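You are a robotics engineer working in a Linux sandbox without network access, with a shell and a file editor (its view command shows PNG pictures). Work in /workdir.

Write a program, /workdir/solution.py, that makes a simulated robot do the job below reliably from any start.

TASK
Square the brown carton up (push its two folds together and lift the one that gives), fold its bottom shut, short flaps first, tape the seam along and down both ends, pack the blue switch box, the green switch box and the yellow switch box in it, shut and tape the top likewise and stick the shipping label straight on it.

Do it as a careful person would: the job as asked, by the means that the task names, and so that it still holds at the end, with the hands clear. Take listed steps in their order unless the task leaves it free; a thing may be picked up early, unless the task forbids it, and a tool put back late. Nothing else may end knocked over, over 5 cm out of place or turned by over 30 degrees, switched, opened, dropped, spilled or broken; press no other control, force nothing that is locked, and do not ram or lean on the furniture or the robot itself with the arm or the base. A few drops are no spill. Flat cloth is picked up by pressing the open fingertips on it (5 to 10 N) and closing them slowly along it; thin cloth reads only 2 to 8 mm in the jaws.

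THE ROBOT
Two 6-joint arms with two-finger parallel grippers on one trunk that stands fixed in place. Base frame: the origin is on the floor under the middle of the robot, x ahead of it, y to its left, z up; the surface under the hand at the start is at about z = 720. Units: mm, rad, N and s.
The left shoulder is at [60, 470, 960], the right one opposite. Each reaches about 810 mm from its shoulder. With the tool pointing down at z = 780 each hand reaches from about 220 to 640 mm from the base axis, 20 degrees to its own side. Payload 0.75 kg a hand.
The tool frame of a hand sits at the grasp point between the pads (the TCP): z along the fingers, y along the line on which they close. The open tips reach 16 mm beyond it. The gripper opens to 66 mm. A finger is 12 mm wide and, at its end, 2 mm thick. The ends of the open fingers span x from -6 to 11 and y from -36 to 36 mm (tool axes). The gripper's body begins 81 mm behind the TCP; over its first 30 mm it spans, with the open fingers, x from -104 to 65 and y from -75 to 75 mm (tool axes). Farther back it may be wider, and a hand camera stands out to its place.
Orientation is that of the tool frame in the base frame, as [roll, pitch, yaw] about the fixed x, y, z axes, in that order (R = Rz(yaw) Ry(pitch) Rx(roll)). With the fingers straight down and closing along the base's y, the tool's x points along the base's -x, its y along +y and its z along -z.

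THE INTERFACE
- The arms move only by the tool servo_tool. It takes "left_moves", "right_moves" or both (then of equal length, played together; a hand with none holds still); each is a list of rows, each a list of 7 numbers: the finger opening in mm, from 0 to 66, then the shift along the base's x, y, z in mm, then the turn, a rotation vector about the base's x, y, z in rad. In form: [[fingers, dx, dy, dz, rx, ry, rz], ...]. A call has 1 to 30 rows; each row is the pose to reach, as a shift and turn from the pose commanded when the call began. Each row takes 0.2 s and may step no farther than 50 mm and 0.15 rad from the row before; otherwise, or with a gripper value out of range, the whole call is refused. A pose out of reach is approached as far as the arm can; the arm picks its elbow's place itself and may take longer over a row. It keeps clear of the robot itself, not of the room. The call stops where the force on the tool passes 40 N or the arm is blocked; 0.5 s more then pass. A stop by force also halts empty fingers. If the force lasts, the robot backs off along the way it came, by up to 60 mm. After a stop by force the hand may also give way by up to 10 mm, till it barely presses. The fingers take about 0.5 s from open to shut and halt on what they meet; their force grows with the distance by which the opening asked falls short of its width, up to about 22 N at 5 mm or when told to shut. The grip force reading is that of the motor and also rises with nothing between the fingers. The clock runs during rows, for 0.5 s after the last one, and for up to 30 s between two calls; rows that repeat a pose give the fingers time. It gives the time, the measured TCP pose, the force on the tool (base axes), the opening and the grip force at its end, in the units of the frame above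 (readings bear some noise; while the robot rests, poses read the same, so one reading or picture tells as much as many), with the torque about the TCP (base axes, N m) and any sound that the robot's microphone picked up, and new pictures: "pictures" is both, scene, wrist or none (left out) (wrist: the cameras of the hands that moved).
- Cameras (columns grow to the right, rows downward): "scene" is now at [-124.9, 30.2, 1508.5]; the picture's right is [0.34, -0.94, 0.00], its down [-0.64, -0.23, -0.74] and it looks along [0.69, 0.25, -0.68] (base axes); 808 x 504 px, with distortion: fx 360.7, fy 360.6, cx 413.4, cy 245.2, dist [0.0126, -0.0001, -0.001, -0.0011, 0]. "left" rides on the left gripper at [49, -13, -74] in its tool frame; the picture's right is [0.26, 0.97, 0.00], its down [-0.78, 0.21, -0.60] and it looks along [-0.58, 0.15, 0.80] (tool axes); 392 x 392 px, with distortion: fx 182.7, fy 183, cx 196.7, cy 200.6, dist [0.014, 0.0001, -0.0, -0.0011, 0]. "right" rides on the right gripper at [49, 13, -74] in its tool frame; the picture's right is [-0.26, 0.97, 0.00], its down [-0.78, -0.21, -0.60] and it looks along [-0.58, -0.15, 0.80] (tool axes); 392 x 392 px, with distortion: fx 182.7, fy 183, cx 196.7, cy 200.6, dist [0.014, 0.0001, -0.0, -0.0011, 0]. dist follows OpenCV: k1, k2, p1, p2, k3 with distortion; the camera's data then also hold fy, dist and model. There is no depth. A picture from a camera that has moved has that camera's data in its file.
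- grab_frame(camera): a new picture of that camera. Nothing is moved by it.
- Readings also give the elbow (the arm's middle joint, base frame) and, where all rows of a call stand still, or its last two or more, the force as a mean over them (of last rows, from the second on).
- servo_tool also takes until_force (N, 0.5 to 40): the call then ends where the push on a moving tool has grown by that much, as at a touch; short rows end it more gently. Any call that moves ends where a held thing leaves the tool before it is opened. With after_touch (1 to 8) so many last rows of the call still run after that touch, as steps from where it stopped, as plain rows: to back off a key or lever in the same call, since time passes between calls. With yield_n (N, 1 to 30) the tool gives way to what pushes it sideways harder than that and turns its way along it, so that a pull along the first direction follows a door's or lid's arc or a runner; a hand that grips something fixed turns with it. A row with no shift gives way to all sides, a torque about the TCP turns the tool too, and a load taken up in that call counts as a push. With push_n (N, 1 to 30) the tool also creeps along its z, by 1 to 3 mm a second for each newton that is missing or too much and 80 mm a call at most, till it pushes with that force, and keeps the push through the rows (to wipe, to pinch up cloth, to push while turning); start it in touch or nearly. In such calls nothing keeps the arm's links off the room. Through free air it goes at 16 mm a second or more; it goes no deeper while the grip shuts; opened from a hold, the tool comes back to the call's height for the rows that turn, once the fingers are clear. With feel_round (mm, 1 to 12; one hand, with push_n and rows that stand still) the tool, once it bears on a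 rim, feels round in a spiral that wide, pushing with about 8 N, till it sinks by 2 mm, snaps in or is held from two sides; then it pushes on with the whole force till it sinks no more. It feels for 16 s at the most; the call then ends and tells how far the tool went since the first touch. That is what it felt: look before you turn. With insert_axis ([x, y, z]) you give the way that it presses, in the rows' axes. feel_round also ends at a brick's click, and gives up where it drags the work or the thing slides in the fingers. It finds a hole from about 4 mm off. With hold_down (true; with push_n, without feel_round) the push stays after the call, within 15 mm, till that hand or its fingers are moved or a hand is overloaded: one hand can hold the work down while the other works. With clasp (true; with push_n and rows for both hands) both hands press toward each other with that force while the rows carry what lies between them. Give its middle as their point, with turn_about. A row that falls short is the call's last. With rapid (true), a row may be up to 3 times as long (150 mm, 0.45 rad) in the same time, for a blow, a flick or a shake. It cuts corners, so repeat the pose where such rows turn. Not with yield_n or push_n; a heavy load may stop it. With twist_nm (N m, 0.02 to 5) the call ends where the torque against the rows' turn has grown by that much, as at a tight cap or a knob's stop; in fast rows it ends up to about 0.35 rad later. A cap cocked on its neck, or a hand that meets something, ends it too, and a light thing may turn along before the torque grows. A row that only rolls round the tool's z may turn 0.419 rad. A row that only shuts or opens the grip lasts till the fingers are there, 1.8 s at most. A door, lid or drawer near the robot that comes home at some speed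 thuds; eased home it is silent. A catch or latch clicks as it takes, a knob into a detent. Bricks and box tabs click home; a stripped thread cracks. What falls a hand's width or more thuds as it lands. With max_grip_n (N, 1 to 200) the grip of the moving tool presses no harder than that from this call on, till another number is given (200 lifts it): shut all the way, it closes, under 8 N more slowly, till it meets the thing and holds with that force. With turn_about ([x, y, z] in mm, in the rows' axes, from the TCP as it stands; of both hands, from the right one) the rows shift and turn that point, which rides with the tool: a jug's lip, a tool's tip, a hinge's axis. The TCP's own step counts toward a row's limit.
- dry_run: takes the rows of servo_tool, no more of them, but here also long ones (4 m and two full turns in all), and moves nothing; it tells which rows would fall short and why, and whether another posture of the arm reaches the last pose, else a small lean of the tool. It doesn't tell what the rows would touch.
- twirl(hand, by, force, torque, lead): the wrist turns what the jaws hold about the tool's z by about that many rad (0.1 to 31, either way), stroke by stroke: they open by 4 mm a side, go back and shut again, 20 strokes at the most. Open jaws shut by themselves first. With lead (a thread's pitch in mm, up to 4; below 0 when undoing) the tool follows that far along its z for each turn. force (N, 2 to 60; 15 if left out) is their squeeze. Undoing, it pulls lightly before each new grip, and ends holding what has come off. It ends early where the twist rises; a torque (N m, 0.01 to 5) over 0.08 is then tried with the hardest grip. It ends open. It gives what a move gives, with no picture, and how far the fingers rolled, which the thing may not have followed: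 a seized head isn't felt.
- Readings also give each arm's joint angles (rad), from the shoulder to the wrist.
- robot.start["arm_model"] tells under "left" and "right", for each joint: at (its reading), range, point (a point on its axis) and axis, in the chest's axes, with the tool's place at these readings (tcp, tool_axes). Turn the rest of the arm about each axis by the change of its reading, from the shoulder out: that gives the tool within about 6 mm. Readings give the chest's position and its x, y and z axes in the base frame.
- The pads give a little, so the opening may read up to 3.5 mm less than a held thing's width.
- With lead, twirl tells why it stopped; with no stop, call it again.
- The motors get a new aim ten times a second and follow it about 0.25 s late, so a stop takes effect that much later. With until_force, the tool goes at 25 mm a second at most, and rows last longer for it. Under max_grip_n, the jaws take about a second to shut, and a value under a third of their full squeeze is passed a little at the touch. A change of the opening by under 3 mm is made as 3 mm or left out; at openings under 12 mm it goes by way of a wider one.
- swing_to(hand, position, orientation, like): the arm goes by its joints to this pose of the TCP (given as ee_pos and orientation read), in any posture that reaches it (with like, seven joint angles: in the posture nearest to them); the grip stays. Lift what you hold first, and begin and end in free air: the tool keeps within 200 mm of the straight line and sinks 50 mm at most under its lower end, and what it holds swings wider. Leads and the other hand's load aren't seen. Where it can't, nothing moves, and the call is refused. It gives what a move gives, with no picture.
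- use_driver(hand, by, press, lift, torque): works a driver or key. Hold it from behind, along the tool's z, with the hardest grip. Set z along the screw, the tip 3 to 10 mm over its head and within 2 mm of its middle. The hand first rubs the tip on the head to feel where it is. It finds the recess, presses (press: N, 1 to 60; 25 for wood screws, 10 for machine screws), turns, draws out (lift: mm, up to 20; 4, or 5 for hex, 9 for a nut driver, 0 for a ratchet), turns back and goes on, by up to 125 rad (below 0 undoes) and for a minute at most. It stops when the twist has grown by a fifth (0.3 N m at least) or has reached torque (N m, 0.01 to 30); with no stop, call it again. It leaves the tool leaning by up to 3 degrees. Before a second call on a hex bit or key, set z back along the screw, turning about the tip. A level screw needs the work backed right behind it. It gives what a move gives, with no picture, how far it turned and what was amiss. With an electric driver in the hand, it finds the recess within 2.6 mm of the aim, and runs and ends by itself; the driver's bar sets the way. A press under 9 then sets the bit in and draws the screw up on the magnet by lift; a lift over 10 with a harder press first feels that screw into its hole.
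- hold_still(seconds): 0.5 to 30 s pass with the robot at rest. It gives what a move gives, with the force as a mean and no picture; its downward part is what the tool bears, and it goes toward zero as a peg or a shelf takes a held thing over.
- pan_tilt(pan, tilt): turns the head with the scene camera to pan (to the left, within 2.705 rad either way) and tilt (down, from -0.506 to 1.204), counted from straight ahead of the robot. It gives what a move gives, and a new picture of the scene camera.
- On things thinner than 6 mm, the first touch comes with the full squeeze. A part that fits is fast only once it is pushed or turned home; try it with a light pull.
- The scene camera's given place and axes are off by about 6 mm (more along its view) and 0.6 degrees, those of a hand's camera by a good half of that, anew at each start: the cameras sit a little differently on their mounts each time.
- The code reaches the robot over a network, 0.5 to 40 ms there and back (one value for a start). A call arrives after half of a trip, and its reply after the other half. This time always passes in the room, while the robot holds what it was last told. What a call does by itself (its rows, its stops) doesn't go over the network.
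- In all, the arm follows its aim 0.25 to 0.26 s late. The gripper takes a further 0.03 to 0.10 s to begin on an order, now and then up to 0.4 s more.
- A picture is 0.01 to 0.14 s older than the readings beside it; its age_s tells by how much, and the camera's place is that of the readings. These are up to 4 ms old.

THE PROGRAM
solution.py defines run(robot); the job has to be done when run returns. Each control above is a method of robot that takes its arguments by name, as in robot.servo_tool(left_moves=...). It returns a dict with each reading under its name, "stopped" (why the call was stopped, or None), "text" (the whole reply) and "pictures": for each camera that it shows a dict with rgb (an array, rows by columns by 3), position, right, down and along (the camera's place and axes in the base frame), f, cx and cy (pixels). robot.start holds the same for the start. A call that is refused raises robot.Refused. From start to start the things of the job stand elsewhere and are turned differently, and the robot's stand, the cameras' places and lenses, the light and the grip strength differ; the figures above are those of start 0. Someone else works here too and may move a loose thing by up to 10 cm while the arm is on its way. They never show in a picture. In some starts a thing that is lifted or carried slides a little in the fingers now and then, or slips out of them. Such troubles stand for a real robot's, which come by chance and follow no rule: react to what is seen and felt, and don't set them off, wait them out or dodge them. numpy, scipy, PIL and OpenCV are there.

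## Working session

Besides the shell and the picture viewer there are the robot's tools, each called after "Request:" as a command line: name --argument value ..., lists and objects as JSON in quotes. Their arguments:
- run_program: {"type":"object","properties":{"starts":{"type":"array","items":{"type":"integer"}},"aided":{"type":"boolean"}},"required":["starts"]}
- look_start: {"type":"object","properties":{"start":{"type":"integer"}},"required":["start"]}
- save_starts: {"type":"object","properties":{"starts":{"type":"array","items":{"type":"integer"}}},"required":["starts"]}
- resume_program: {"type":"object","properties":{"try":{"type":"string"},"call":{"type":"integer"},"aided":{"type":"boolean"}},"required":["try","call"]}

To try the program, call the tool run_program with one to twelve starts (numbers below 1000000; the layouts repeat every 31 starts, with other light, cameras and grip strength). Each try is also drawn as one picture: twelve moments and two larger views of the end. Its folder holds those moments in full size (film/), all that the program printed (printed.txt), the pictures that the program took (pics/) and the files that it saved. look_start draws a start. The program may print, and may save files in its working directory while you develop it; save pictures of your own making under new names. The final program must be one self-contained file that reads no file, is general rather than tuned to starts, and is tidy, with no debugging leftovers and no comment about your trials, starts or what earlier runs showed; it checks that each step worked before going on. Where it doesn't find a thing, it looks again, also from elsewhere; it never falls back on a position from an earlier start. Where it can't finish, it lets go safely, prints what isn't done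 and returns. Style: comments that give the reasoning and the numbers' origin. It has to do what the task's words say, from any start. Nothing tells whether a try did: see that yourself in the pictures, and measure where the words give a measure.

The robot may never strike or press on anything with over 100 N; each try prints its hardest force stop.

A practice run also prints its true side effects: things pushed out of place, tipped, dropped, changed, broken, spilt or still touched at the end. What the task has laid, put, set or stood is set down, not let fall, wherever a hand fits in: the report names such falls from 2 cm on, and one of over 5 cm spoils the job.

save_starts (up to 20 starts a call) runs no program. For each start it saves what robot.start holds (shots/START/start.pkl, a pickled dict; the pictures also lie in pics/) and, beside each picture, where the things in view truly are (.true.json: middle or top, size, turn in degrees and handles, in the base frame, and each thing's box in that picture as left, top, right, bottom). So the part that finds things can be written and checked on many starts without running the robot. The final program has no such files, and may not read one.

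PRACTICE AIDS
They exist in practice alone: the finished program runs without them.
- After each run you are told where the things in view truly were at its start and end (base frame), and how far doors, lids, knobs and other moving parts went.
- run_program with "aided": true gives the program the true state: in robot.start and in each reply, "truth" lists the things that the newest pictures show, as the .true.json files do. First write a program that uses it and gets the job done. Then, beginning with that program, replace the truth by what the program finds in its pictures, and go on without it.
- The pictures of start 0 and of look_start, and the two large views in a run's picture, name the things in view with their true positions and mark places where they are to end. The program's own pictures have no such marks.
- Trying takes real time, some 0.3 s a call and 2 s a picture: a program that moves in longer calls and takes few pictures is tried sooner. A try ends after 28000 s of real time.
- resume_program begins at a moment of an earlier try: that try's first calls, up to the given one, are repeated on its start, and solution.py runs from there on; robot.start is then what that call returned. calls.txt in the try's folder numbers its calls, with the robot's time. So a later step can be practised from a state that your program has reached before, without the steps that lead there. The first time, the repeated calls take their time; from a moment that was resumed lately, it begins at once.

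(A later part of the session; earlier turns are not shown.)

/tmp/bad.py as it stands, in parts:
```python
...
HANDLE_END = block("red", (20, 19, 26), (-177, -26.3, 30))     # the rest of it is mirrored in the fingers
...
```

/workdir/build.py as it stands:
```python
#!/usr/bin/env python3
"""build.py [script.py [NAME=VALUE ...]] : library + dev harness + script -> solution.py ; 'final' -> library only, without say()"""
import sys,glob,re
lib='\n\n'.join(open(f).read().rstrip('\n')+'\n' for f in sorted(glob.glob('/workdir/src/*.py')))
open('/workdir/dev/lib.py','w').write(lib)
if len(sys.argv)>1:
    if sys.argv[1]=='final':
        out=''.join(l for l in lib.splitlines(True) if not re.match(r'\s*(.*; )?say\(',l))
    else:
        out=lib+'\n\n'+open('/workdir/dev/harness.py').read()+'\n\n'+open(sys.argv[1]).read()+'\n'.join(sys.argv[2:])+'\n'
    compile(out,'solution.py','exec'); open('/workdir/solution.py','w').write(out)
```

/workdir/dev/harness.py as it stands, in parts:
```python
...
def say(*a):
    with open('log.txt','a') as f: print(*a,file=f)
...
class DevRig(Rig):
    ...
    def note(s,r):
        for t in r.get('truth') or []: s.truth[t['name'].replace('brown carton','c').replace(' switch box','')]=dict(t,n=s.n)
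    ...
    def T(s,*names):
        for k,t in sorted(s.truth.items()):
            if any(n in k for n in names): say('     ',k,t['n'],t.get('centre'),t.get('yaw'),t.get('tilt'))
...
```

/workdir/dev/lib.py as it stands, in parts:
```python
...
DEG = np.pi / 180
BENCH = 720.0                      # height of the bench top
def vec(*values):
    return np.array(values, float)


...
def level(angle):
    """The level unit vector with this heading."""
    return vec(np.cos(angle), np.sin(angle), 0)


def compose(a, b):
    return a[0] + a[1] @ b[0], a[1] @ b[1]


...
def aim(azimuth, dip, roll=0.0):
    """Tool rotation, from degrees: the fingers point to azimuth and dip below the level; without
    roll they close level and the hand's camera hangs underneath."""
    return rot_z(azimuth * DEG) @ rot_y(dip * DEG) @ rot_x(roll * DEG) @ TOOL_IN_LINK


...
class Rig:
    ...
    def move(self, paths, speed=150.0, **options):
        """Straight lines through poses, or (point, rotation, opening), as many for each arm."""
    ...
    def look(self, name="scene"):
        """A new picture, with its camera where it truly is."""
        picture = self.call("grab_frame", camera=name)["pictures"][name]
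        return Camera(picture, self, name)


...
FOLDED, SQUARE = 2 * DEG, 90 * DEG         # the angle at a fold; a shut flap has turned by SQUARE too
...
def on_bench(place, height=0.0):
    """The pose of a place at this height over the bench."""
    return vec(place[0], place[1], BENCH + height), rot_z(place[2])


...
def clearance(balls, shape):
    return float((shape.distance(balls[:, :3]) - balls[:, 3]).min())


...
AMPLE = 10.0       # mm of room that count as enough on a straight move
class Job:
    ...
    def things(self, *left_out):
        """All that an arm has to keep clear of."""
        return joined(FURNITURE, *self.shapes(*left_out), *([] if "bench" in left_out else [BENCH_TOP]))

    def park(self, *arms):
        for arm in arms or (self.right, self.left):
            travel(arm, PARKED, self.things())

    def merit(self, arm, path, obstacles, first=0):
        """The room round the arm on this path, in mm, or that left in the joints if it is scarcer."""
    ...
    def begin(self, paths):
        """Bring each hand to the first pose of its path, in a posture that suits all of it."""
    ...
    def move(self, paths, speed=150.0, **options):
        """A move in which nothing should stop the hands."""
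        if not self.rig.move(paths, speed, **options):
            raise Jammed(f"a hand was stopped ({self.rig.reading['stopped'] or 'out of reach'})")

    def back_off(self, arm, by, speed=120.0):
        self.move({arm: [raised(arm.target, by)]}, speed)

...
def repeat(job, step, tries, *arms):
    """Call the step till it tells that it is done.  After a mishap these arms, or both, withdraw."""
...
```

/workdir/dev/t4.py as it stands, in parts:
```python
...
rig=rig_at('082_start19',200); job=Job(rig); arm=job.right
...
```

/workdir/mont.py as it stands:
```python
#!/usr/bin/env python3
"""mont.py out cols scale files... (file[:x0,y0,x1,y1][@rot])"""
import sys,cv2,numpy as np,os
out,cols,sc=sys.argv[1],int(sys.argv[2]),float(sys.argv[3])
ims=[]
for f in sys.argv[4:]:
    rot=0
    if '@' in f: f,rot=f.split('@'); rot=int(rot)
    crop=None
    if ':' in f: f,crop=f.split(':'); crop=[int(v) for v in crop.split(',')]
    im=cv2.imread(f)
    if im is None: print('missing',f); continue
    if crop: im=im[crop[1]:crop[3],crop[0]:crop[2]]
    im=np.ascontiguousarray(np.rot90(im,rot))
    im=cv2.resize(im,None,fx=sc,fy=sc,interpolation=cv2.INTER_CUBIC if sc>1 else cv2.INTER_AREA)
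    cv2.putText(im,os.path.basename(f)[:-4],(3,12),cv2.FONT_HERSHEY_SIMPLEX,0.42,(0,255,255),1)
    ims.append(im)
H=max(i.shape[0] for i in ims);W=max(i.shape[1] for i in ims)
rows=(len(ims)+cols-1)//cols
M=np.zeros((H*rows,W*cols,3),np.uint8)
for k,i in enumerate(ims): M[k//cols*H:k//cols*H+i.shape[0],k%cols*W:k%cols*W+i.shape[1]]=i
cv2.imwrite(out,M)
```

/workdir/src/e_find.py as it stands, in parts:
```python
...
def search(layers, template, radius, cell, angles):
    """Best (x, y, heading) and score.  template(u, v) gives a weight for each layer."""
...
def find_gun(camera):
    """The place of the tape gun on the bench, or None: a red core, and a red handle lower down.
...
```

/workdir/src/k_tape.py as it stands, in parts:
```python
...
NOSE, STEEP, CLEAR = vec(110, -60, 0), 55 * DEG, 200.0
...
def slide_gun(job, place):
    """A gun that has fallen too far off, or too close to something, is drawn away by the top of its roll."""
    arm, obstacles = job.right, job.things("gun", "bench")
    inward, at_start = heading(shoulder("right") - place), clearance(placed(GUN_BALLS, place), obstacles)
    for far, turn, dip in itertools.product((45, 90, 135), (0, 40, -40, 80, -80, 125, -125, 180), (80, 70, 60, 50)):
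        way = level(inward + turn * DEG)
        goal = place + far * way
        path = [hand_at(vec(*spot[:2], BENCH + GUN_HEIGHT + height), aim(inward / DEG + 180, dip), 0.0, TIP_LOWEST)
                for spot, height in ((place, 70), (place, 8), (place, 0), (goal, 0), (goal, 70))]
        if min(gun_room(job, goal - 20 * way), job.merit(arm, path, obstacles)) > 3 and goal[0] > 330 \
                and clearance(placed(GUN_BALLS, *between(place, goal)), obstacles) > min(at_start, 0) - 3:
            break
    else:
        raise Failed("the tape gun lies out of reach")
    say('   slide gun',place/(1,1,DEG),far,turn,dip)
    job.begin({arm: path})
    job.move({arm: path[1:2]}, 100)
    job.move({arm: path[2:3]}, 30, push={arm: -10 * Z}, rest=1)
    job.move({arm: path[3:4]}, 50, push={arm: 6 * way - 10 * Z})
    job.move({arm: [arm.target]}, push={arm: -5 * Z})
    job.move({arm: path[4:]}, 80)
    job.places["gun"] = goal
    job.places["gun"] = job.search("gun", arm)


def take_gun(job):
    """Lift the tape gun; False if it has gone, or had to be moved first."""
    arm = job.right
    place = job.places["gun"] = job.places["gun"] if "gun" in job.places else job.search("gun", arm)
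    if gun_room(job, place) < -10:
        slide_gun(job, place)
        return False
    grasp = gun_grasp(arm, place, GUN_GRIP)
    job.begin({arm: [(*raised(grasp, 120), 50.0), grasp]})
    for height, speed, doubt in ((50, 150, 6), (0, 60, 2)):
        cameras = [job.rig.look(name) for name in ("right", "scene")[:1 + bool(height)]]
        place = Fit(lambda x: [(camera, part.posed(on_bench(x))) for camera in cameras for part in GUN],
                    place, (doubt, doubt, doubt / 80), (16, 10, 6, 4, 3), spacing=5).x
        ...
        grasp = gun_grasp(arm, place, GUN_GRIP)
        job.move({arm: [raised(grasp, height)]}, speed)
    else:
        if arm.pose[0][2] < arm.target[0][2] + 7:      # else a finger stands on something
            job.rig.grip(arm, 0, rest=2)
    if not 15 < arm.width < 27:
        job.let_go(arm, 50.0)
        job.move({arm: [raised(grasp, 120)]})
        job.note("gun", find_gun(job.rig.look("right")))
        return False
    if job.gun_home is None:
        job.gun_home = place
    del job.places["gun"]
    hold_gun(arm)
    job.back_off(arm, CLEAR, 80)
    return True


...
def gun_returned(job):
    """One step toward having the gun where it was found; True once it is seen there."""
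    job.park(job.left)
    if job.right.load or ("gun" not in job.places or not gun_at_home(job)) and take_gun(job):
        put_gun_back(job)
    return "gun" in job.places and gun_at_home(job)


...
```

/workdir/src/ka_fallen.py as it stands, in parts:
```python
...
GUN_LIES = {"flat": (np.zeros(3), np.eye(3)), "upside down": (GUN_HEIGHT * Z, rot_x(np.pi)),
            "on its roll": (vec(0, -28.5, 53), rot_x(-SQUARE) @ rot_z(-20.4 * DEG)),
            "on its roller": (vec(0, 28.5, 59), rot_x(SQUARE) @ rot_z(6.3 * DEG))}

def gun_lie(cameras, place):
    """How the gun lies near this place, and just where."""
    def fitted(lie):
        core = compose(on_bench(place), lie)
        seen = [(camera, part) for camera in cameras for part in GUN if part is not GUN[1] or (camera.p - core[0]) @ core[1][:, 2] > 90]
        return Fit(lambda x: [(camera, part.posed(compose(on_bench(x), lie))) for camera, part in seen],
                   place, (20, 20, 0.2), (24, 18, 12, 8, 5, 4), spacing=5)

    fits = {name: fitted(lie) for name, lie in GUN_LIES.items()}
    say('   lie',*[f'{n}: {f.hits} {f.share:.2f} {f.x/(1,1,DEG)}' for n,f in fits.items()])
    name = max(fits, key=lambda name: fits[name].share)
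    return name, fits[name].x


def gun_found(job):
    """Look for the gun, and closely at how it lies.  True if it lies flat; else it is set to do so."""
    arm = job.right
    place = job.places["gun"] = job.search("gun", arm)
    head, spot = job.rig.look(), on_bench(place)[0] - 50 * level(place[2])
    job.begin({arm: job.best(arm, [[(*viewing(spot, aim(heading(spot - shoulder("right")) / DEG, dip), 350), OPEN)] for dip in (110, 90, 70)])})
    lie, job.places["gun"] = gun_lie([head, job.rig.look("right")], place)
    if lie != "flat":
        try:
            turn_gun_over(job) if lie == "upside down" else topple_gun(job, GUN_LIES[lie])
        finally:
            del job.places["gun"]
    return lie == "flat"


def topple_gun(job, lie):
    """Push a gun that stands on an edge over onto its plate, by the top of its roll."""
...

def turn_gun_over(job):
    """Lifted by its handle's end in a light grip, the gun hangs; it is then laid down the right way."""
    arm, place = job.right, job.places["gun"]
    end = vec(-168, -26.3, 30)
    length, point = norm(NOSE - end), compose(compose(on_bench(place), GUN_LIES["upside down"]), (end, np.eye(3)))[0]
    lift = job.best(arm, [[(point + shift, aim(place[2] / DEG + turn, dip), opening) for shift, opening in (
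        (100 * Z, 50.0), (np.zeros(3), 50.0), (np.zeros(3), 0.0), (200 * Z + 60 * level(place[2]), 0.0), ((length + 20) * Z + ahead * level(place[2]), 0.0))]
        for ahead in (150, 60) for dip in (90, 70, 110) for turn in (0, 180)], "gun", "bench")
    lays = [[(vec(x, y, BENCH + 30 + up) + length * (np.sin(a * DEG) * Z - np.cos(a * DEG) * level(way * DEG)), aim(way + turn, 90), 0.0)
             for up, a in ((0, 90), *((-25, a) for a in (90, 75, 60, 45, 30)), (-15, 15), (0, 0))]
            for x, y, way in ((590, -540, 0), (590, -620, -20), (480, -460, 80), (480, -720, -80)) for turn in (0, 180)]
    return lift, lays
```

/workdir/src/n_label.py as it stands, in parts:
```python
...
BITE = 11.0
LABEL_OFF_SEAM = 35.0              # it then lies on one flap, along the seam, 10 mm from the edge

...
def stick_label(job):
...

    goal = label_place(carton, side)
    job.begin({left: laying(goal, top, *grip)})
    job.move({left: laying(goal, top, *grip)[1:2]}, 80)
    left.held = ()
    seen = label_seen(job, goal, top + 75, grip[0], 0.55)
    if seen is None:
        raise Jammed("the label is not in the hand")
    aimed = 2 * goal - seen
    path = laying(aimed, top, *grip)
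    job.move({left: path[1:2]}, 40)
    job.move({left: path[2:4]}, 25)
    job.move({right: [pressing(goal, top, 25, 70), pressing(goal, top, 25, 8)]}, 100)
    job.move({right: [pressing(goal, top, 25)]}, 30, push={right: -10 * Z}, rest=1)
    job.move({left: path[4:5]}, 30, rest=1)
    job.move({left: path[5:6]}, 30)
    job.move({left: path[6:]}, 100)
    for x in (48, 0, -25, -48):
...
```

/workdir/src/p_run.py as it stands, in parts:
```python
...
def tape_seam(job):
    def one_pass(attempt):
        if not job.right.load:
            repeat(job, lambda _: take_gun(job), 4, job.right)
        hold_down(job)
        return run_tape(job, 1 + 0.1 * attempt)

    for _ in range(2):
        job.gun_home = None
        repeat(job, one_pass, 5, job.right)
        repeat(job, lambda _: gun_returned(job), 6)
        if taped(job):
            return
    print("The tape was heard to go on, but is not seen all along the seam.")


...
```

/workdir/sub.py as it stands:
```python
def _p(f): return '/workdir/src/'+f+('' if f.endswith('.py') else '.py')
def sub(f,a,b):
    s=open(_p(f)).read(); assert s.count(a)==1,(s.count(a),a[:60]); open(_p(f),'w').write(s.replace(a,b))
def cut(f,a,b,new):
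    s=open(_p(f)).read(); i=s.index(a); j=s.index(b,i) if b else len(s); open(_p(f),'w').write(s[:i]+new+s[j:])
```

```bash
cd /workdir; cat src/f_travel.py; cat brief.sh; ls runs | tail -15
```

```text
# ----------------------------------------------------------------------------------------------
# Getting about without touching anything.  An arm is a set of balls.
# ----------------------------------------------------------------------------------------------
PARKED = vec(-0.35, -0.45, 1.95, 0, 1.45, 0)       # drawn back and turned out, off the head's view
MARGIN = 25.0                                      # a swinging arm is up to 15 mm off its way
# Tool x, y, z and radius, from side views of a hand: wrist, motor, mount, rail, camera.
HAND_BALLS = np.array([(0, 0, -195, 42), (0, 0, -155, 42), (-12, 0, -115, 40), (-55, 0, -128, 26), (-90, 0, -122, 36),
                       *[(0, y, -87, 27) for y in (-58, -30, 0, 30, 58)], (52, 0, -87, 22)], float)
FINGER_BALLS = np.array([(3, 0, 11, 6), (1, 5, -3, 11), (-1, 10, -22, 17), (-12, 15, -50, 20), (12, 15, -50, 20)], float)


def moved(balls, pose):
    return np.column_stack([pose[0] + balls[:, :3] @ pose[1].T, balls[:, 3]])


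def placed(balls, *places):
    return np.vstack([moved(balls, on_bench(place)) for place in places])


def hand_balls(pose, opening, held=()):
    finger = FINGER_BALLS + (0, opening / 2, 0, 0)
    return moved(np.vstack([HAND_BALLS, finger, finger * (1, -1, 1, 1), *held]), pose)


def arm_balls(arm, q, opening=None):
    p, R, points, _ = chain(arm.side, q)
    forearm = np.column_stack([np.linspace(points[2], points[3], 6)[:5], np.full(5, 45)])
    return np.vstack([hand_balls((p, R), arm.opening if opening is None else opening, arm.held), forearm])


def clearance(balls, shape):
    return float((shape.distance(balls[:, :3]) - balls[:, 3]).min())


def gap_between(a, b):
    return float((np.linalg.norm(a[:, None, :3] - b[None, :, :3], axis=-1) - a[:, None, 3] - b[None, :, 3]).min())


def hand_at(point, R, opening=None, local=TIP):
    """The pose, and opening if any, that brings this point of the tool to that point."""
    pose = (np.asarray(point, float) - R @ local, R)
    return pose if opening is None else (*pose, opening)


def raised(pose, by):
    """The pose shifted by a vector, or upward by a number."""
    return (pose[0] + (by * Z if np.isscalar(by) else by), *pose[1:])


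def route(arm, goal, obstacles):
    """Postures that lead to the goal by clear swings: the shortest way through a few that lie
    above its two ends, or that have the arm drawn up."""
    other = next(a for a in arm.rig.arms if a is not arm)
    other_balls = arm_balls(other, other.goal)

    def room(q):
        balls = arm_balls(arm, q)
        return min(clearance(balls, obstacles), gap_between(balls, other_balls))

    nodes = [arm.goal, goal]
    for end in (arm.goal, goal):
        p, R = forward(arm.side, end)
        inward = -level(heading(p - shoulder(arm.side)))
        shifts = (70 * Z, 150 * Z, 150 * Z + 100 * inward, 260 * Z + 100 * inward, 40 * Z - 80 * R[:, 2])
        nodes += [inverse(arm.side, p + shift, R, end) for shift in shifts]
        nodes += [np.r_[waist, bent, end[3:]] for waist in (end[0], 0.0) for bent in ((-0.35, 1.45), (-0.2, 0.9))]
    within = [np.clip(q, JOINT_LOW + 0.1, JOINT_HIGH - 0.1) for q in nodes[2:] + [PARKED] if q is not None]
    nodes = nodes[:2] + [q for q in within if room(q) > MARGIN]
    # An end that is itself close to something may be left or reached that closely.
    needs = [min(room(q), MARGIN) - 3 for q in nodes[:2]] + [MARGIN - 3] * (len(nodes) - 2)
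    queue, done = [(0.0, [0])], set()
    while queue:
        cost, way = heapq.heappop(queue)
        if way[-1] in done:
            continue
        if len(way) > 1:
            a, b = nodes[way[-2]], nodes[way[-1]]
            count = 2 + int(np.abs((b - a) * (2, 2, 1.5, 1, 1, 0.7)).max() / 0.08)
            if any(room(a + (b - a) * k / count) < min(MARGIN - 3, needs[way[-2]] + 3 * k - 3, needs[way[-1]] + 3 * (count - k) - 3)
                   for k in range(1, count)):
                continue
        if way[-1] == 1:
            return [nodes[n] for n in way[1:]]
        done.add(way[-1])
        for n, q in enumerate(nodes):
            if n not in done:
                heapq.heappush(queue, (cost + 0.3 + norm((q - nodes[way[-1]]) * (2, 2, 1.5, 1, 1, 0.7)), way + [n]))
    raise Failed(f"the {arm.side} arm finds no clear way")


def travel(arm, goal, obstacles):
    """Swing to these joint angles round everything in the way."""
    for _ in range(3):
        if np.abs(goal - arm.goal).max() < 1e-3:
            return
        for q in route(arm, goal, obstacles):
            # Through a straight wrist the robot may come out in the other posture; resync mends that.
            if not arm.rig.swing({arm: q}) or np.abs(arm.read() + arm.offset - q).max() > 0.3:
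                arm.rig.resync(arm)
                break
    if np.abs(goal - arm.goal).max() > 1e-3:
        raise Failed(f"the {arm.side} arm is blocked")
#!/bin/bash
# brief.sh RUN : the gist of each log
for d in /workdir/runs/$1*; do echo "--- $(basename $d)"; grep -E "${G:-STEP|TROUBLE|GAVE|  room |  shift|tape [slr]|inside [a-z]|  label \[|calls|line [0-9]|Error|heard.*(thud|crack)|  stopped|left the|blocked|force on}" $d/log.txt | sed 's/array//g;s/  */ /g;s/== STEP \([0-9]\).* call /S\1@/;s/^ room \([0-9.]*\).*\[\]$/ room ok/;s/^ room .*/ r/;s/\([0-9]\)\.[0-9]\b/\1/g' | cut -c1-${W:-90} | tr '\n' '|' | cut -c1-${C:-1500}; echo; done
093_start98
093_start99
094_start104
095_start105
095_start106
095_start107
095_start108
095_start109
095_start110
095_start111
095_start112
095_start113
095_start114
095_start115
095_start116
```

```bash
cd /workdir; cat > /tmp/e1.py <<'EOF'
from sub import *
sub('n_label.py','''LABEL_OFF_SEAM = 35.0              # it then lies on one flap, along the seam, 10 mm from the edge''',
'''LABEL_OFF_SEAM = 42.0              # in the middle of one flap, along the seam, as the instruction board shows''')
sub('n_label.py','''    aimed = 2 * goal - seen
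''','''    aimed = 2 * goal - seen - 20 * np.sin(grip[0] * DEG) * level(goal[2] + SQUARE)     # drooping askew, it lands to that side
''')
cut('ka_fallen.py','def turn_gun_over(job):',None,'''def turn_gun_over(job, lie):
    """Lifted by its handle's end in a light grip, the gun comes to hang nose down, and can be laid down on its plate."""
    arm, place, obstacles = job.right, job.places["gun"], job.things("gun", "bench")
    grip, ahead = compose(compose(on_bench(place), lie), (HANDLE_END, np.eye(3)))[0], level(place[2])
    length, options = NOSE[0] - HANDLE_END[0], []
    for (x, y, way), onward, dip, turn in itertools.product(
            ((340, -600, 180), (400, -480, 135), (400, -740, -135), (470, -760, -90), (470, -480, 90), (560, -560, 0)), (150, 50), (90, 70, 110), (0, 180)):
        lift = [(grip + shift, aim(place[2] / DEG + turn, dip), opening) for shift, opening in (
            (100 * Z, 50.0), (0 * Z, 50.0), (200 * Z + 0.4 * onward * ahead, 0.0), ((length + 20) * Z + onward * ahead, 0.0))]
        lay = [(vec(x, y, grip[2] + up) + length * (np.sin(tilt * DEG) * Z - np.cos(tilt * DEG) * level(way * DEG)), aim(way + turn + 180, 90), 0.0)
               for up, tilt in ((20, 90), (-35, 88), (-35, 75), (-30, 60), (-25, 45), (-20, 30), (-10, 15), (0, 0))]
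        trail = np.linspace(lift[-1][0], lay[0][0], 9), np.linspace(lay[0][0], lay[-1][0], 9)
        room = clearance(np.array([(*point[:2], BENCH + 50, 60) for point in np.vstack(trail)]), obstacles)
        options.append((min(room, job.merit(arm, lift + lay, obstacles)), lift + lay))
        if options[-1][0] > AMPLE:
            break
    path = max(options, key=lambda option: option[0])[1]
    say('   turn over',len(options),max(o[0] for o in options),path[3][0],path[4][0],path[-1][0])
    job.begin({arm: path})
    job.move({arm: path[1:2]}, 60)
    try:
        job.rig.grip(arm, 0, rest=4, max_grip_n=10)
        job.move({arm: path[2:5]}, 100)
        job.move({arm: path[5:]}, 70)
    finally:
        job.rig.grip(arm, 50.0, rest=1, max_grip_n=200)
    job.back_off(arm, 100)
''')
sub('ka_fallen.py','''turn_gun_over(job) if lie == "upside down" else topple_gun(job, GUN_LIES[lie])''','''(turn_gun_over if lie == "upside down" else topple_gun)(job, GUN_LIES[lie])''')
sub('ka_fallen.py','''

def gun_lie(''','''HANDLE_END = vec(-166, -26.3, 30)


def gun_lie(''')
sub('k_tape.py','''    place = job.places["gun"] = job.places["gun"] if "gun" in job.places else job.search("gun", arm)
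''','''    if "gun" not in job.places and not gun_found(job):
        return False
    place = job.places["gun"]
''')
sub('k_tape.py','''        job.note("gun", find_gun(job.rig.look("right")))
        return False''','''        del job.places["gun"]
        return False''')
sub('k_tape.py','''    job.places["gun"] = goal
    job.places["gun"] = job.search("gun", arm)
''','''    del job.places["gun"]
''')
sub('p_run.py','take_gun(job), 4, job.right','take_gun(job), 8, job.right')
sub('p_run.py','gun_returned(job), 6)','gun_returned(job), 10)')
EOF
python3 /tmp/e1.py 2>&1 || (cp /tmp/e1.py e1.py; python3 e1.py; rm e1.py); sed -n 1,20p src/ka_fallen.py; cat dev/harness.py | head -120; grep -n "def empty_hands" -A22 src/*.py
```

```text
# ----------------------------------------------------------------------------------------------
# A tape gun that has slipped out of the hand may lie out of reach, on an edge or upside down.
# ----------------------------------------------------------------------------------------------
# The gun's frame over its place.  On an edge it rests on its handle's end and on its roll or its roller.
GUN_LIES = {"flat": (np.zeros(3), np.eye(3)), "upside down": (GUN_HEIGHT * Z, rot_x(np.pi)),
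            "on its roll": (vec(0, -28.5, 53), rot_x(-SQUARE) @ rot_z(-20.4 * DEG)),
            "on its roller": (vec(0, 28.5, 59), rot_x(SQUARE) @ rot_z(6.3 * DEG))}
HANDLE_END = vec(-166, -26.3, 30)


def gun_lie(cameras, place):
    """How the gun lies near this place, and just where."""
    def fitted(lie):
        core = compose(on_bench(place), lie)
        seen = [(camera, part) for camera in cameras for part in GUN if part is not GUN[1] or (camera.p - core[0]) @ core[1][:, 2] > 90]
        return Fit(lambda x: [(camera, part.posed(compose(on_bench(x), lie))) for camera, part in seen],
                   place, (20, 20, 0.2), (24, 18, 12, 8, 5, 4), spacing=5)

    fits = {name: fitted(lie) for name, lie in GUN_LIES.items()}
    say('   lie',*[f'{n}: {f.hits} {f.share:.2f} {f.x/(1,1,DEG)}' for n,f in fits.items()])
import pickle as _pk, glob as _glob, os as _os, time as _time, traceback as _tb, sys as _sys
np.set_printoptions(suppress=True,precision=1,linewidth=220)
def say(*a):
    with open('log.txt','a') as f: print(*a,file=f)
def _where():
    fs=[f.name for f in _tb.extract_stack()[:-2] if f.filename.endswith('solution.py')]
    fs=[f for f in fs if f not in('play','move','swing','run','main','call','grip','<module>','<lambda>','<listcomp>','<dictcomp>','look')]
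    return '.'.join(fs[-2:])
def _plain(o):
    if isinstance(o,tuple) and o and isinstance(o[0],Arm): return ('Arm',o[0].side,*o[1:])
    if isinstance(o,Carton): return ('Carton',dict(o.__dict__))
    return o
def _unplain(o):
    if isinstance(o,tuple) and len(o)==2 and isinstance(o[0],str) and o[0]=='Carton':
        c=Carton('lying',(0,0,0)); c.__dict__.update(o[1]); return c
    return o
def _find_resume(st):
    key=lambda r:np.r_[r['time_s']/50,r['left_joint angles'],r['right_joint angles']]; best=(9e9,)
    for d in sorted(_glob.glob('/workdir/runs/*'))[-90:]:
        if _os.path.exists(d+'/idx.txt'):
            for row in np.loadtxt(d+'/idx.txt',ndmin=2):
                e=np.abs(row[1:]-key(st)).sum()
                if (e<best[0]-1e-3 or e<best[0]+1e-6 and d==best[1]) and _os.path.exists(f'{d}/state_{int(row[0]):03d}.pkl'): best=(e,d,int(row[0]))
    say('match',round(best[0],4)); return best[1:]
class DevRig(Rig):
    def __init__(s,robot):
        super().__init__(robot); s.n=0; s.mem={}; s.truth={}; s.t0=_time.time(); s.job=Job(s); s.last=s.lastw=''
        s.note(robot.start)
        s.first=0
        if robot.start['time_s']>0:
            d,s.n=_find_resume(robot.start); say('resumed',d,s.n)
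            arms,s.head,s.mem=_pk.load(open(f'{d}/state_{s.n:03d}.pkl','rb'))
            for a,e in zip(s.arms,arms): a.__dict__.update(e)
            s.job.__dict__.update({k:_unplain(v) for k,v in s.mem.get('job',{}).items()})
            if getattr(s.job,'carried',None): s.job.carried=(getattr(s,s.job.carried[1]),*s.job.carried[2:])
            s.first=([0]+[int(l.split()[2]) for l in open(d+'/log.txt') if l.startswith('== STEP') and int(l.split()[-1])<=s.n])[-1]
    def note(s,r):
        for t in r.get('truth') or []: s.truth[t['name'].replace('brown carton','c').replace(' switch box','')]=dict(t,n=s.n)
    def state(s):
        s.mem['job']={k:_plain(v) for k,v in s.job.__dict__.items() if k not in('rig','left','right')}
        return ([{k:v for k,v in a.__dict__.items() if k!='rig'} for a in s.arms],s.head,s.mem)
    def save(s): _pk.dump(s.state(),open(f'state_{s.n:03d}.pkl','wb'))
    def call(s,name,**kw):
        s.save(); r=super().call(name,**kw); s.n+=1; s.last=r['text'] if name=='servo_tool' else s.last; s.note(r); s.reply=r
        rec={k:v for k,v in r.items() if k not in('pictures',)}; rec.update(n=s.n,what=name,where=_where(),reading={k:v for k,v in s.reading.items() if k not in('pictures','text','truth','arm_model')})
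        rec['cams']={c:{k:v for k,v in p.items() if k!='rgb'} for c,p in (r.get('pictures') or {}).items()}
        for c,p in (r.get('pictures') or {}).items(): cv2.imwrite(f'c{s.n:03d}_{c}.png',p['rgb'][:,:,::-1])
        with open('idx.txt','a') as f: print(s.n,s.reading['time_s']/50,*s.reading['left_joint angles'],*s.reading['right_joint angles'],file=f)
        with open('log.pkl','ab') as f: _pk.dump(rec,f)
        for l in r['text'].split('\n'):
            if 'heard' in l or 'short' in l or 'left the' in l: say(f'   !{s.n}',l[:160])
        if name=='grab_frame' and r.get('truth') and 'survey' not in rec['where'] and 'take_views' not in rec['where']: s.brief(kw['camera'])
        return r
    def brief(s,cam):
        t={k:v for k,v in s.truth.items() if v['n']==s.n}; f=lambda k:('%.0f'%t[k]['now'] if k in t else '?')
        w=[t[k]['now'] if 'back' not in k else 180-t[k]['now'] for k in ('c left wall','c right wall','c back wall') if k in t]
        b=t.get('c'); m=[(vec(*t[a]['centre'])+t[c]['centre'])/2 for a,c in (('c','c back wall'),('c left wall','c right wall')) if a in t and c in t]
        say(f'   T#{s.n}',*['%.0f'%v for v in w[:1]],'b',*[f(f'c {q} bottom flap') for q in('front','left','back','right')],'t',*[f(f'c {q} top flap') for q in('front','left','back','right')],'@',*(['%.0f'%v for v in m[0]] if m else '?'),('y%.0f t%s'%(b['yaw'],b['tilt'])) if b else '',('| label %s y%s t%s'%tuple(t['shipping label'].get(k) for k in('centre','yaw','tilt'))) if 'shipping label' in t and 'label' in s.lastw else '')
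    def play(s,rows,*a,**kw):
        ok=super().play(rows,*a,**kw); w=s.lastw=_where()
        line=f"#{s.n} {w[-14:]} "
        for arm in sorted(rows,key=lambda a:a.side):
            p,R=arm.pose; t,T=arm.target
            f=lambda v:' '.join('%.0f'%x for x in v)
            line+=f"{arm.side[0].upper()} {f(arm.tip)} e {f(p-t)} a{norm(to_rotvec(R@T.T))/DEG:.0f} F {f(arm.force)} w{arm.width:.0f} | "
        for arm,steps in rows.items():
            o=[b for b in s.arms if b is not arm][0]; oth=[bulk_of(k,v) for k,v in s.job.places.items()]
            held,arm.held=arm.held,(arm.held[:10] if len(arm.held)==30 else arm.held)
            c=min(clearance(arm_balls(arm,q),joined(FURNITURE,BENCH_TOP)) for q,_ in steps); g=min(gap_between(arm_balls(arm,q),arm_balls(o,rows[o][i][0] if o in rows else o.goal)) for i,(q,_) in enumerate(steps))
            t=min(clearance(arm_balls(arm,q),joined(*oth)) for q,_ in steps) if oth and not any(k in w for k in('box','gun','label','let_go')) else 99
            arm.held=held
            if min(c,g,t)<ROOM: say(f'   tight {s.n} {w[-20:]} {arm.side[0]} furn {c:.0f} arms {g:.0f} things {t:.0f}')
        if not ok or not (w.endswith('travel') or 'take_views' in w or 'survey' in w): say(line,(s.reply['stopped'] or '')[:90])
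        s.save()
        if SPY and any(k in w for k in SPY) and not w.endswith('travel') and not w.endswith('begin'): s.look()
        return ok
    def T(s,*names):
        for k,t in sorted(s.truth.items()):
            if any(n in k for n in names): say('     ',k,t['n'],t.get('centre'),t.get('yaw'),t.get('tilt'))
SPY=(); ROOM=-3
_fc=find_carton
def find_carton(*a,**k):
    f=_fc(*a,**k); say('     found',None if f is None else f'{f.stance} {f.place/(1,1,DEG)} corner {f.corner/DEG:.0f} flaps {np.round(f.flaps[:4]/DEG)} share {f.share:.2f}'); return f
def run(robot):
    rig=DevRig(robot)
    try: main(rig,rig.job)
    except Exception:
        say('\n'.join(l.replace('  File ','').split('solution.py')[-1] for l in _tb.format_exc().split('\n')[3:] if l[:4]!='    '))
    rig.save(); say('calls',rig.n,'sim',round(rig.reading['time_s']),'real',round(_time.time()-rig.t0),'cpu',round(_time.process_time()))
def qs(goals): say('   q',*[f"{a.side[0]}{np.round(inverse(a.side,*g[:2],a.goal),2).tolist() if inverse(a.side,*g[:2],a.goal) is not None else None}" for a,g in goals.items()])
src/m_pack.py:118:def empty_hands(job):
src/m_pack.py-119-    """What a mishap has left in a hand goes back where it stood."""
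src/m_pack.py-120-    for arm in job.rig.arms:
src/m_pack.py-121-        if arm.load and arm.load[0] == BOX_MASS:
src/m_pack.py-122-            set_box_down(job, *job.carried)
src/m_pack.py-123-        elif arm.load:
src/m_pack.py-124-            put_gun_back(job)
src/m_pack.py-125-
src/m_pack.py-126-
src/m_pack.py-127-def in_carton(carton, x, y):
src/m_pack.py-128-    """The place of a box that lies across the carton."""
src/m_pack.py-129-    return vec(*carton.at(x, y, 0)[:2], carton.place[2] + SQUARE)
src/m_pack.py-130-
src/m_pack.py-131-
src/m_pack.py-132-def look_inside(job):
src/m_pack.py-133-    """For each box in the carton, from where to where it reaches along the carton."""
src/m_pack.py-134-    arm, carton = job.right, job.carton
src/m_pack.py-135-    R = aim(carton.place[2] / DEG + 90, 98)
src/m_pack.py-136-    job.begin({arm: [(*hand_at(carton.at(0, -35, 205), R, local=CAMERA_AT), OPEN)]})
src/m_pack.py-137-    camera, (p, R), inside = job.rig.look("right"), carton.pose, {}
src/m_pack.py-138-    for colour in BOXES:
src/m_pack.py-139-        place = find_box(camera, colour, FLOOR)
src/m_pack.py-140-        if place is not None:
```

```bash
cd /workdir; cat > dev/over.py <<'EOF'
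SPY=('turn_gun_over','topple_gun')
def main(rig,job):
    job.gun_home=job.places['gun'].copy()
    job.park(job.right); rig.look(); rig.T('tape gun')
    turn_gun_over(job,GUN_LIES['flat']); del job.places['gun']
    job.park(job.right); rig.look(); rig.T('tape gun')
    repeat(job, lambda _: gun_returned(job), 10)
    rig.look(); rig.T('tape gun')
EOF
python3 build.py dev/over.py
```

```text
(no output)
```

Request:
resume_program --try "093_start104" --call 149 --aided true

```text
start 104: the program ran to its end; ended at 436 s after 135 calls; force stops 0; side effects: none; picture: runs/096_start104/film.png
truly, at the start (base frame, mm): brown carton middle [483.0, -174.0, 722.0], turned -119.0 degrees; blue switch box middle [439.0, 13.0, 743.0], turned 10.0 degrees; brown carton inside top [444.0, -153.0, 803.0], turned -119.0 degrees; green switch box middle [345.0, 145.0, 743.0], turned -8.0 degrees; yellow switch box middle [458.0, 154.0, 743.0], turned -88.0 degrees; shipping label middle [582.0, 130.0, 795.0], turned -108.0 degrees; brown carton left bottom flap middle [421.0, -105.0, 728.0], turned to 0.0 degrees (shut 90.0, open 0.0); brown carton front bottom flap middle [403.0, -130.0, 722.0], turned to 0.0 degrees (shut 90.0, open 0.0); brown carton left wall middle [498.0, -148.0, 728.0], turned to 2.0 degrees (shut 90.0, open 0.0); brown carton back bottom flap middle [326.0, -270.0, 731.0], turned to 0.0 degrees (shut 90.0, open 0.0); brown carton back wall middle [406.0, -314.0, 731.0], turned to 178.0 degrees (shut 90.0, open 0.0); label feeder middle [607.0, 122.0, 757.0], turned -108.0 degrees; brown carton left top flap middle [574.0, -190.0, 728.0], turned to 0.0 degrees (shut 90.0, open 0.0); brown carton front top flap middle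 [563.0, -219.0, 722.0], turned to 0.0 degrees (shut 90.0, open 0.0); brown carton back top flap middle [485.0, -358.0, 731.0], turned to 0.1 degrees (shut 90.0, open 0.0)
truly, at the end (base frame, mm): brown carton middle [344.0, -202.0, 851.0], turned -83.0 degrees; blue switch box middle [310.0, -444.0, 743.0], turned -24.0 degrees; green switch box middle [345.0, 145.0, 743.0], turned -8.0 degrees; yellow switch box middle [458.0, 154.0, 743.0], turned -88.0 degrees; shipping label middle [582.0, 130.0, 795.0], turned -108.0 degrees; red tape gun middle [472.0, -610.0, 747.0], turned -172.0 degrees; brown carton right bottom flap middle [434.0, -262.0, 900.0], turned to 87.4 degrees (shut 90.0, open 0.0); blue door switch middle [577.0, -959.0, 738.0], turned -90.0 degrees; blue door switch middle [621.0, -959.0, 738.0], turned -90.0 degrees; switch plunger middle [665.0, -945.0, 757.0], slid to 0.0 (shut 0.0, open 8.0); switch carrier middle [643.0, -950.0, 728.0], turned -90.0 degrees; blue door switch middle [665.0, -959.0, 738.0], turned -90.0 degrees; brown carton back wall middle [506.0, -181.0, 851.0], turned to 89.8 degrees (shut 90.0, open 0.0); brown carton back bottom flap middle [479.0, -184.0, 932.0], turned to 43.2 degrees (shut 90.0, open 0.0); switch plunger middle [709.0, -945.0, 757.0], slid to 0.0 (shut 0.0, open 8.0); brown carton front bottom flap middle [375.0, -198.0, 928.0], turned to 51.0 degrees (shut 90.0, open 0.0)
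truly, parts that move: brown carton left bottom flap turns from 90 (shut) to 0 (open) degrees: 0 at the start, 0 to 90 on the way, 87 at the end; brown carton front bottom flap turns from 90 (shut) to 0 (open) degrees: 0 at the start, 0 to 90.3 on the way, 51 at the end; brown carton left wall turns from 90 (shut) to 0 (open) degrees: 2 at the start, 2 to 91.6 on the way, 91.6 at the end; brown carton back bottom flap turns from 90 (shut) to 0 (open) degrees: 0 at the start, 0 to 90.3 on the way, 43.2 at the end; brown carton back wall turns from 90 (shut) to 0 (open) degrees: 178 at the start, 89.8 to 178 on the way, 89.8 at the end; brown carton left top flap turns from 90 (shut) to 0 (open) degrees: 0 at the start, 0 to 0 on the way, 0 at the end; brown carton front top flap turns from 90 (shut) to 0 (open) degrees: 0 at the start, 0 to 2.1 on the way, 1.1 at the end; brown carton back top flap turns from 90 (shut) to 0 (open) degrees: 0.1 at the start, 0.1 to 0.1 on the way, 0.1 at the end
```

```bash
cd /workdir; cut -c1-220 runs/096_start104/log.txt | grep -v "T#" | head -120; ls runs/096_start104/c*scene.png | tr '\n' ' ' | sed 's#runs/096_start104/##g'
```

```text
match 0.0
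resumed /workdir/runs/093_start104 149
   turn over 7 13.012028413420254 [ 524.3 -524.2 1046. ] [ 340. -600. 1046.] [ 616. -600.  750.]
#152 gun_over.begin R 473 -537 834 e -1 0 -0 a0 F -3 1 0 w50 |  
#153 turn_gun_over R 473 -537 733 e -1 1 -1 a0 F 0 -1 1 w50 |  
#155 turn_gun_over R 472 -537 732 e -1 1 -2 a0 F -1 -0 2 w22 |  
#157 turn_gun_over R 338 -599 1027 e 0 1 -3 a0 F 2 -2 -3 w22 |  
#160 turn_gun_over R 613 -602 737 e -0 -2 3 a1 F -7 1 6 w24 |  
#162 turn_gun_over R 615 -600 735 e 2 -0 1 a0 F -3 1 1 w50 |  
#164 _over.back_off R 614 -599 835 e 0 1 1 a0 F 0 -1 -2 w50 |  
      red tape gun 167 [472.0, -610.0, 747.0] -172.0 176
   gun? [ 564. -576.  354.] 0.43
   gun?? [ 404. -560.  174.] 0.52
#173 un_found.begin R 376 -544 955 e 1 2 -1 a0 F -3 0 -0 w66 |  
   lie flat: 101 0.25 [ 444.  -603.7  172.9] upside down: 49 0.14 [ 414.9 -578.4  180.8] on its roll: 77 0.22 [ 429.3 -573.2  169.8] on its roller: 55 0.14 [ 423.1 -574.8  167.6]
#176 take_gun.begin R 520 -587 854 e 1 -1 -2 a0 F -4 1 1 w50 |  
   gun place [ 446.6 -602.   172. ] [0.46, 0.25]
#179 ake_gun.let_go R 520 -587 854 e 1 -1 -2 a0 F -3 2 0 w50 |  
#180 urned.take_gun R 520 -588 855 e 1 -1 -1 a0 F -5 1 -0 w50 |  
   gun? [ 564. -576.  354.] 0.43
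   gun?? [ 404. -560.  174.] 0.52
#185 un_found.begin R 376 -545 957 e 1 1 1 a0 F -3 2 -1 w66 |  
   lie flat: 102 0.25 [ 444.  -603.6  172.8] upside down: 49 0.14 [ 415.  -578.2  180.8] on its roll: 89 0.26 [ 443.8 -576.1  172.2] on its roller: 58 0.15 [ 424.9 -570.5  166.2]
#188 pple_gun.begin R 439 -637 917 e 3 -2 2 a0 F -2 1 0 w0 |  
#189 und.topple_gun R 446 -554 913 e -1 0 -2 a0 F 0 -0 -2 w0 |  
   gun? [ 564. -576.  354.] 0.43
   gun?? [ 404. -560.  174.] 0.52
#195 un_found.begin R 376 -546 954 e 1 1 -1 a0 F -2 0 -0 w66 |  
   lie flat: 100 0.25 [ 444.1 -603.6  172.8] upside down: 46 0.13 [ 414.6 -577.8  180.6] on its roll: 75 0.21 [ 429.3 -573.2  169.8] on its roller: 56 0.14 [ 424.9 -570.4  166.1]
#198 take_gun.begin R 520 -587 857 e 0 -1 1 a0 F -4 1 1 w50 |  
   gun place [ 446.3 -602.1  172.1] [0.48, 0.24]
#201 ake_gun.let_go R 520 -587 857 e 0 -1 1 a0 F -4 1 1 w50 |  
#202 urned.take_gun R 520 -587 858 e 1 -1 2 a0 F -4 1 0 w50 |  
   gun? [ 564. -576.  354.] 0.43
   gun?? [ 404. -560.  174.] 0.52
#207 un_found.begin R 376 -546 954 e 1 1 -1 a0 F -3 1 -1 w66 |  
   lie flat: 105 0.26 [ 444.  -603.7  172.9] upside down: 47 0.13 [ 416.8 -579.6  181.3] on its roll: 81 0.23 [ 428.8 -573.6  169.9] on its roller: 57 0.15 [ 424.9 -570.   165.8]
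#210 take_gun.begin R 519 -587 854 e 0 -1 -2 a0 F -4 1 0 w50 |  
   gun place [ 446.3 -602.1  172. ] [0.48, 0.24]
#213 ake_gun.let_go R 520 -587 854 e 1 -1 -2 a0 F -4 1 1 w50 |  
#214 urned.take_gun R 520 -587 854 e 1 -1 -2 a0 F -4 1 -0 w50 |  
   gun? [ 564. -576.  354.] 0.43
   gun?? [ 404. -560.  174.] 0.52
#219 un_found.begin R 376 -546 954 e 1 0 -2 a0 F -2 1 -0 w66 |  
   lie flat: 99 0.24 [ 444.1 -603.6  172.8] upside down: 49 0.14 [ 414.9 -578.2  180.7] on its roll: 84 0.24 [ 429.3 -573.5  169.9] on its roller: 57 0.15 [ 424.7 -570.6  166.4]
#222 take_gun.begin R 518 -587 854 e -1 -0 -2 a0 F -4 1 -0 w50 |  
   gun place [ 446.7 -602.2  172.1] [0.46, 0.24]
#225 ake_gun.let_go R 518 -587 854 e -1 -0 -2 a0 F -4 2 -0 w50 |  
#226 urned.take_gun R 519 -587 855 e -1 -0 -1 a0 F -3 1 1 w50 |  
   gun? [ 564. -576.  354.] 0.43
   gun?? [ 404. -560.  174.] 0.52
#231 un_found.begin R 374 -545 955 e -2 1 0 a0 F -3 1 -1 w66 |  
   lie flat: 87 0.21 [ 445.2 -602.1  172.3] upside down: 48 0.14 [ 414.6 -577.9  180.6] on its roll: 71 0.21 [ 428.  -575.9  170.8] on its roller: 55 0.14 [ 420.5 -584.2  169.7]
#234 take_gun.begin R 521 -588 857 e 1 -2 1 a0 F -4 1 0 w50 |  
   gun place [ 446.1 -601.9  172.1] [0.45, 0.25]
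#237 ake_gun.let_go R 521 -588 857 e 1 -2 1 a0 F -3 2 0 w50 |  
#238 urned.take_gun R 522 -588 857 e 1 -3 1 a0 F -3 0 1 w50 |  
   gun? [ 564. -576.  354.] 0.43
   gun?? [ 404. -560.  174.] 0.52
#243 un_found.begin R 375 -546 955 e -0 1 -1 a0 F -3 1 -1 w66 |  
   lie flat: 101 0.25 [ 444.1 -603.6  172.8] upside down: 48 0.14 [ 416.7 -579.4  181.3] on its roll: 85 0.24 [ 429.3 -573.5  169.9] on its roller: 55 0.14 [ 425.3 -570.2  165.9]
#246 take_gun.begin R 521 -585 856 e 1 2 -0 a0 F -4 1 0 w50 |  
   gun place [ 445.9 -602.   172.1] [0.48, 0.25]
#249 ake_gun.let_go R 521 -585 856 e 1 2 -0 a0 F -2 1 0 w50 |  
#250 urned.take_gun R 521 -585 856 e 1 2 -0 a0 F -3 1 1 w50 |  
   gun? [ 564. -576.  354.] 0.43
   gun?? [ 404. -560.  174.] 0.52
#255 un_found.begin R 378 -546 955 e 3 1 -1 a0 F -1 0 -0 w66 |  
   lie flat: 102 0.25 [ 443.7 -603.6  172.9] upside down: 48 0.14 [ 416.2 -579.   181.1] on its roll: 89 0.26 [ 444.1 -576.1  172.2] on its roller: 56 0.15 [ 424.6 -570.4  166.4]
#258 pple_gun.begin R 438 -639 915 e 2 -3 0 a0 F -2 1 1 w0 |  
#259 und.topple_gun R 447 -554 915 e -0 0 -0 a0 F 0 0 -2 w0 |  
   gun? [ 564. -576.  354.] 0.43
   gun?? [ 404. -560.  174.] 0.52
#265 un_found.begin R 375 -545 956 e 0 1 0 a0 F -3 2 -1 w66 |  
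   lie flat: 102 0.25 [ 444.2 -603.7  172.9] upside down: 46 0.13 [ 416.1 -579.1  181.1] on its roll: 81 0.23 [ 429.  -573.3  169.7] on its roller: 56 0.14 [ 425.8 -570.3  165.5]
#268 take_gun.begin R 521 -585 854 e 1 2 -2 a0 F -4 1 -1 w50 |  
   gun place [ 446.  -601.7  172.2] [0.49, 0.24]
#271 ake_gun.let_go R 521 -585 854 e 1 2 -2 a0 F -4 1 1 w50 |  
#272 urned.take_gun R 521 -585 854 e 1 2 -2 a0 F -3 1 0 w50 |  
   gun? [ 564. -576.  354.] 0.43
   gun?? [ 404. -560.  174.] 0.52
#277 un_found.begin R 374 -546 955 e -1 -0 -0 a0 F -4 1 -1 w66 |  
   lie flat: 101 0.25 [ 444.3 -603.9  172.9] upside down: 47 0.14 [ 415.3 -578.3  180.7] on its roll: 84 0.24 [ 429.  -573.8  170. ] on its roller: 57 0.14 [ 424.9 -570.6  166. ]
#280 take_gun.begin R 522 -587 854 e 2 -0 -2 a0 F -0 1 1 w50 |  
   gun place [ 446.3 -602.1  172.2] [0.46, 0.22]
#283 ake_gun.let_go R 522 -587 854 e 2 -0 -2 a0 F -1 -1 0 w50 |  
#284 urned.take_gun R 522 -587 854 e 2 -0 -2 a0 F -0 -0 1 w50 |  
", line 2633, in main
", line 2396, in repeat
<run_path>.Failed: it did not work

calls 284 sim 436 real 266 cpu 21
c150_scene.png c154_scene.png c156_scene.png c158_scene.png c161_scene.png c163_scene.png c165_scene.png c167_scene.png c170_scene.png c171_scene.png c178_scene.png c182_scene.png c183_scene.png c190_scene.png c192_scene.png c193_scene.png c200_scene.png c204_scene.png c205_scene.png c212_scene.png c216_scene.png c217_scene.png c224_scene.png c228_scene.png c229_scene.png c236_scene.png c240_scene.png c241_scene.png c248_scene.png c252_scene.png c253_scene.png c260_scene.png c262_scene.png c263_scene.png c270_scene.png c274_scene.png c275_scene.png c282_scene.png 
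```

```bash
cd /workdir; python3 - <<'EOF'
from PIL import Image
a=Image.open('runs/096_start104/c171_scene.png'); print(a.size)
EOF
ls runs/096_start104/c17*; python3 mont.py v/a.png 2 1.6 runs/096_start104/c171_scene.png:300,150,692,450 runs/096_start104/c174_right.png:0,0,392,392
```

```text
(808, 504)
runs/096_start104/c170_scene.png
runs/096_start104/c171_scene.png
runs/096_start104/c174_right.png
runs/096_start104/c177_right.png
runs/096_start104/c178_scene.png
```

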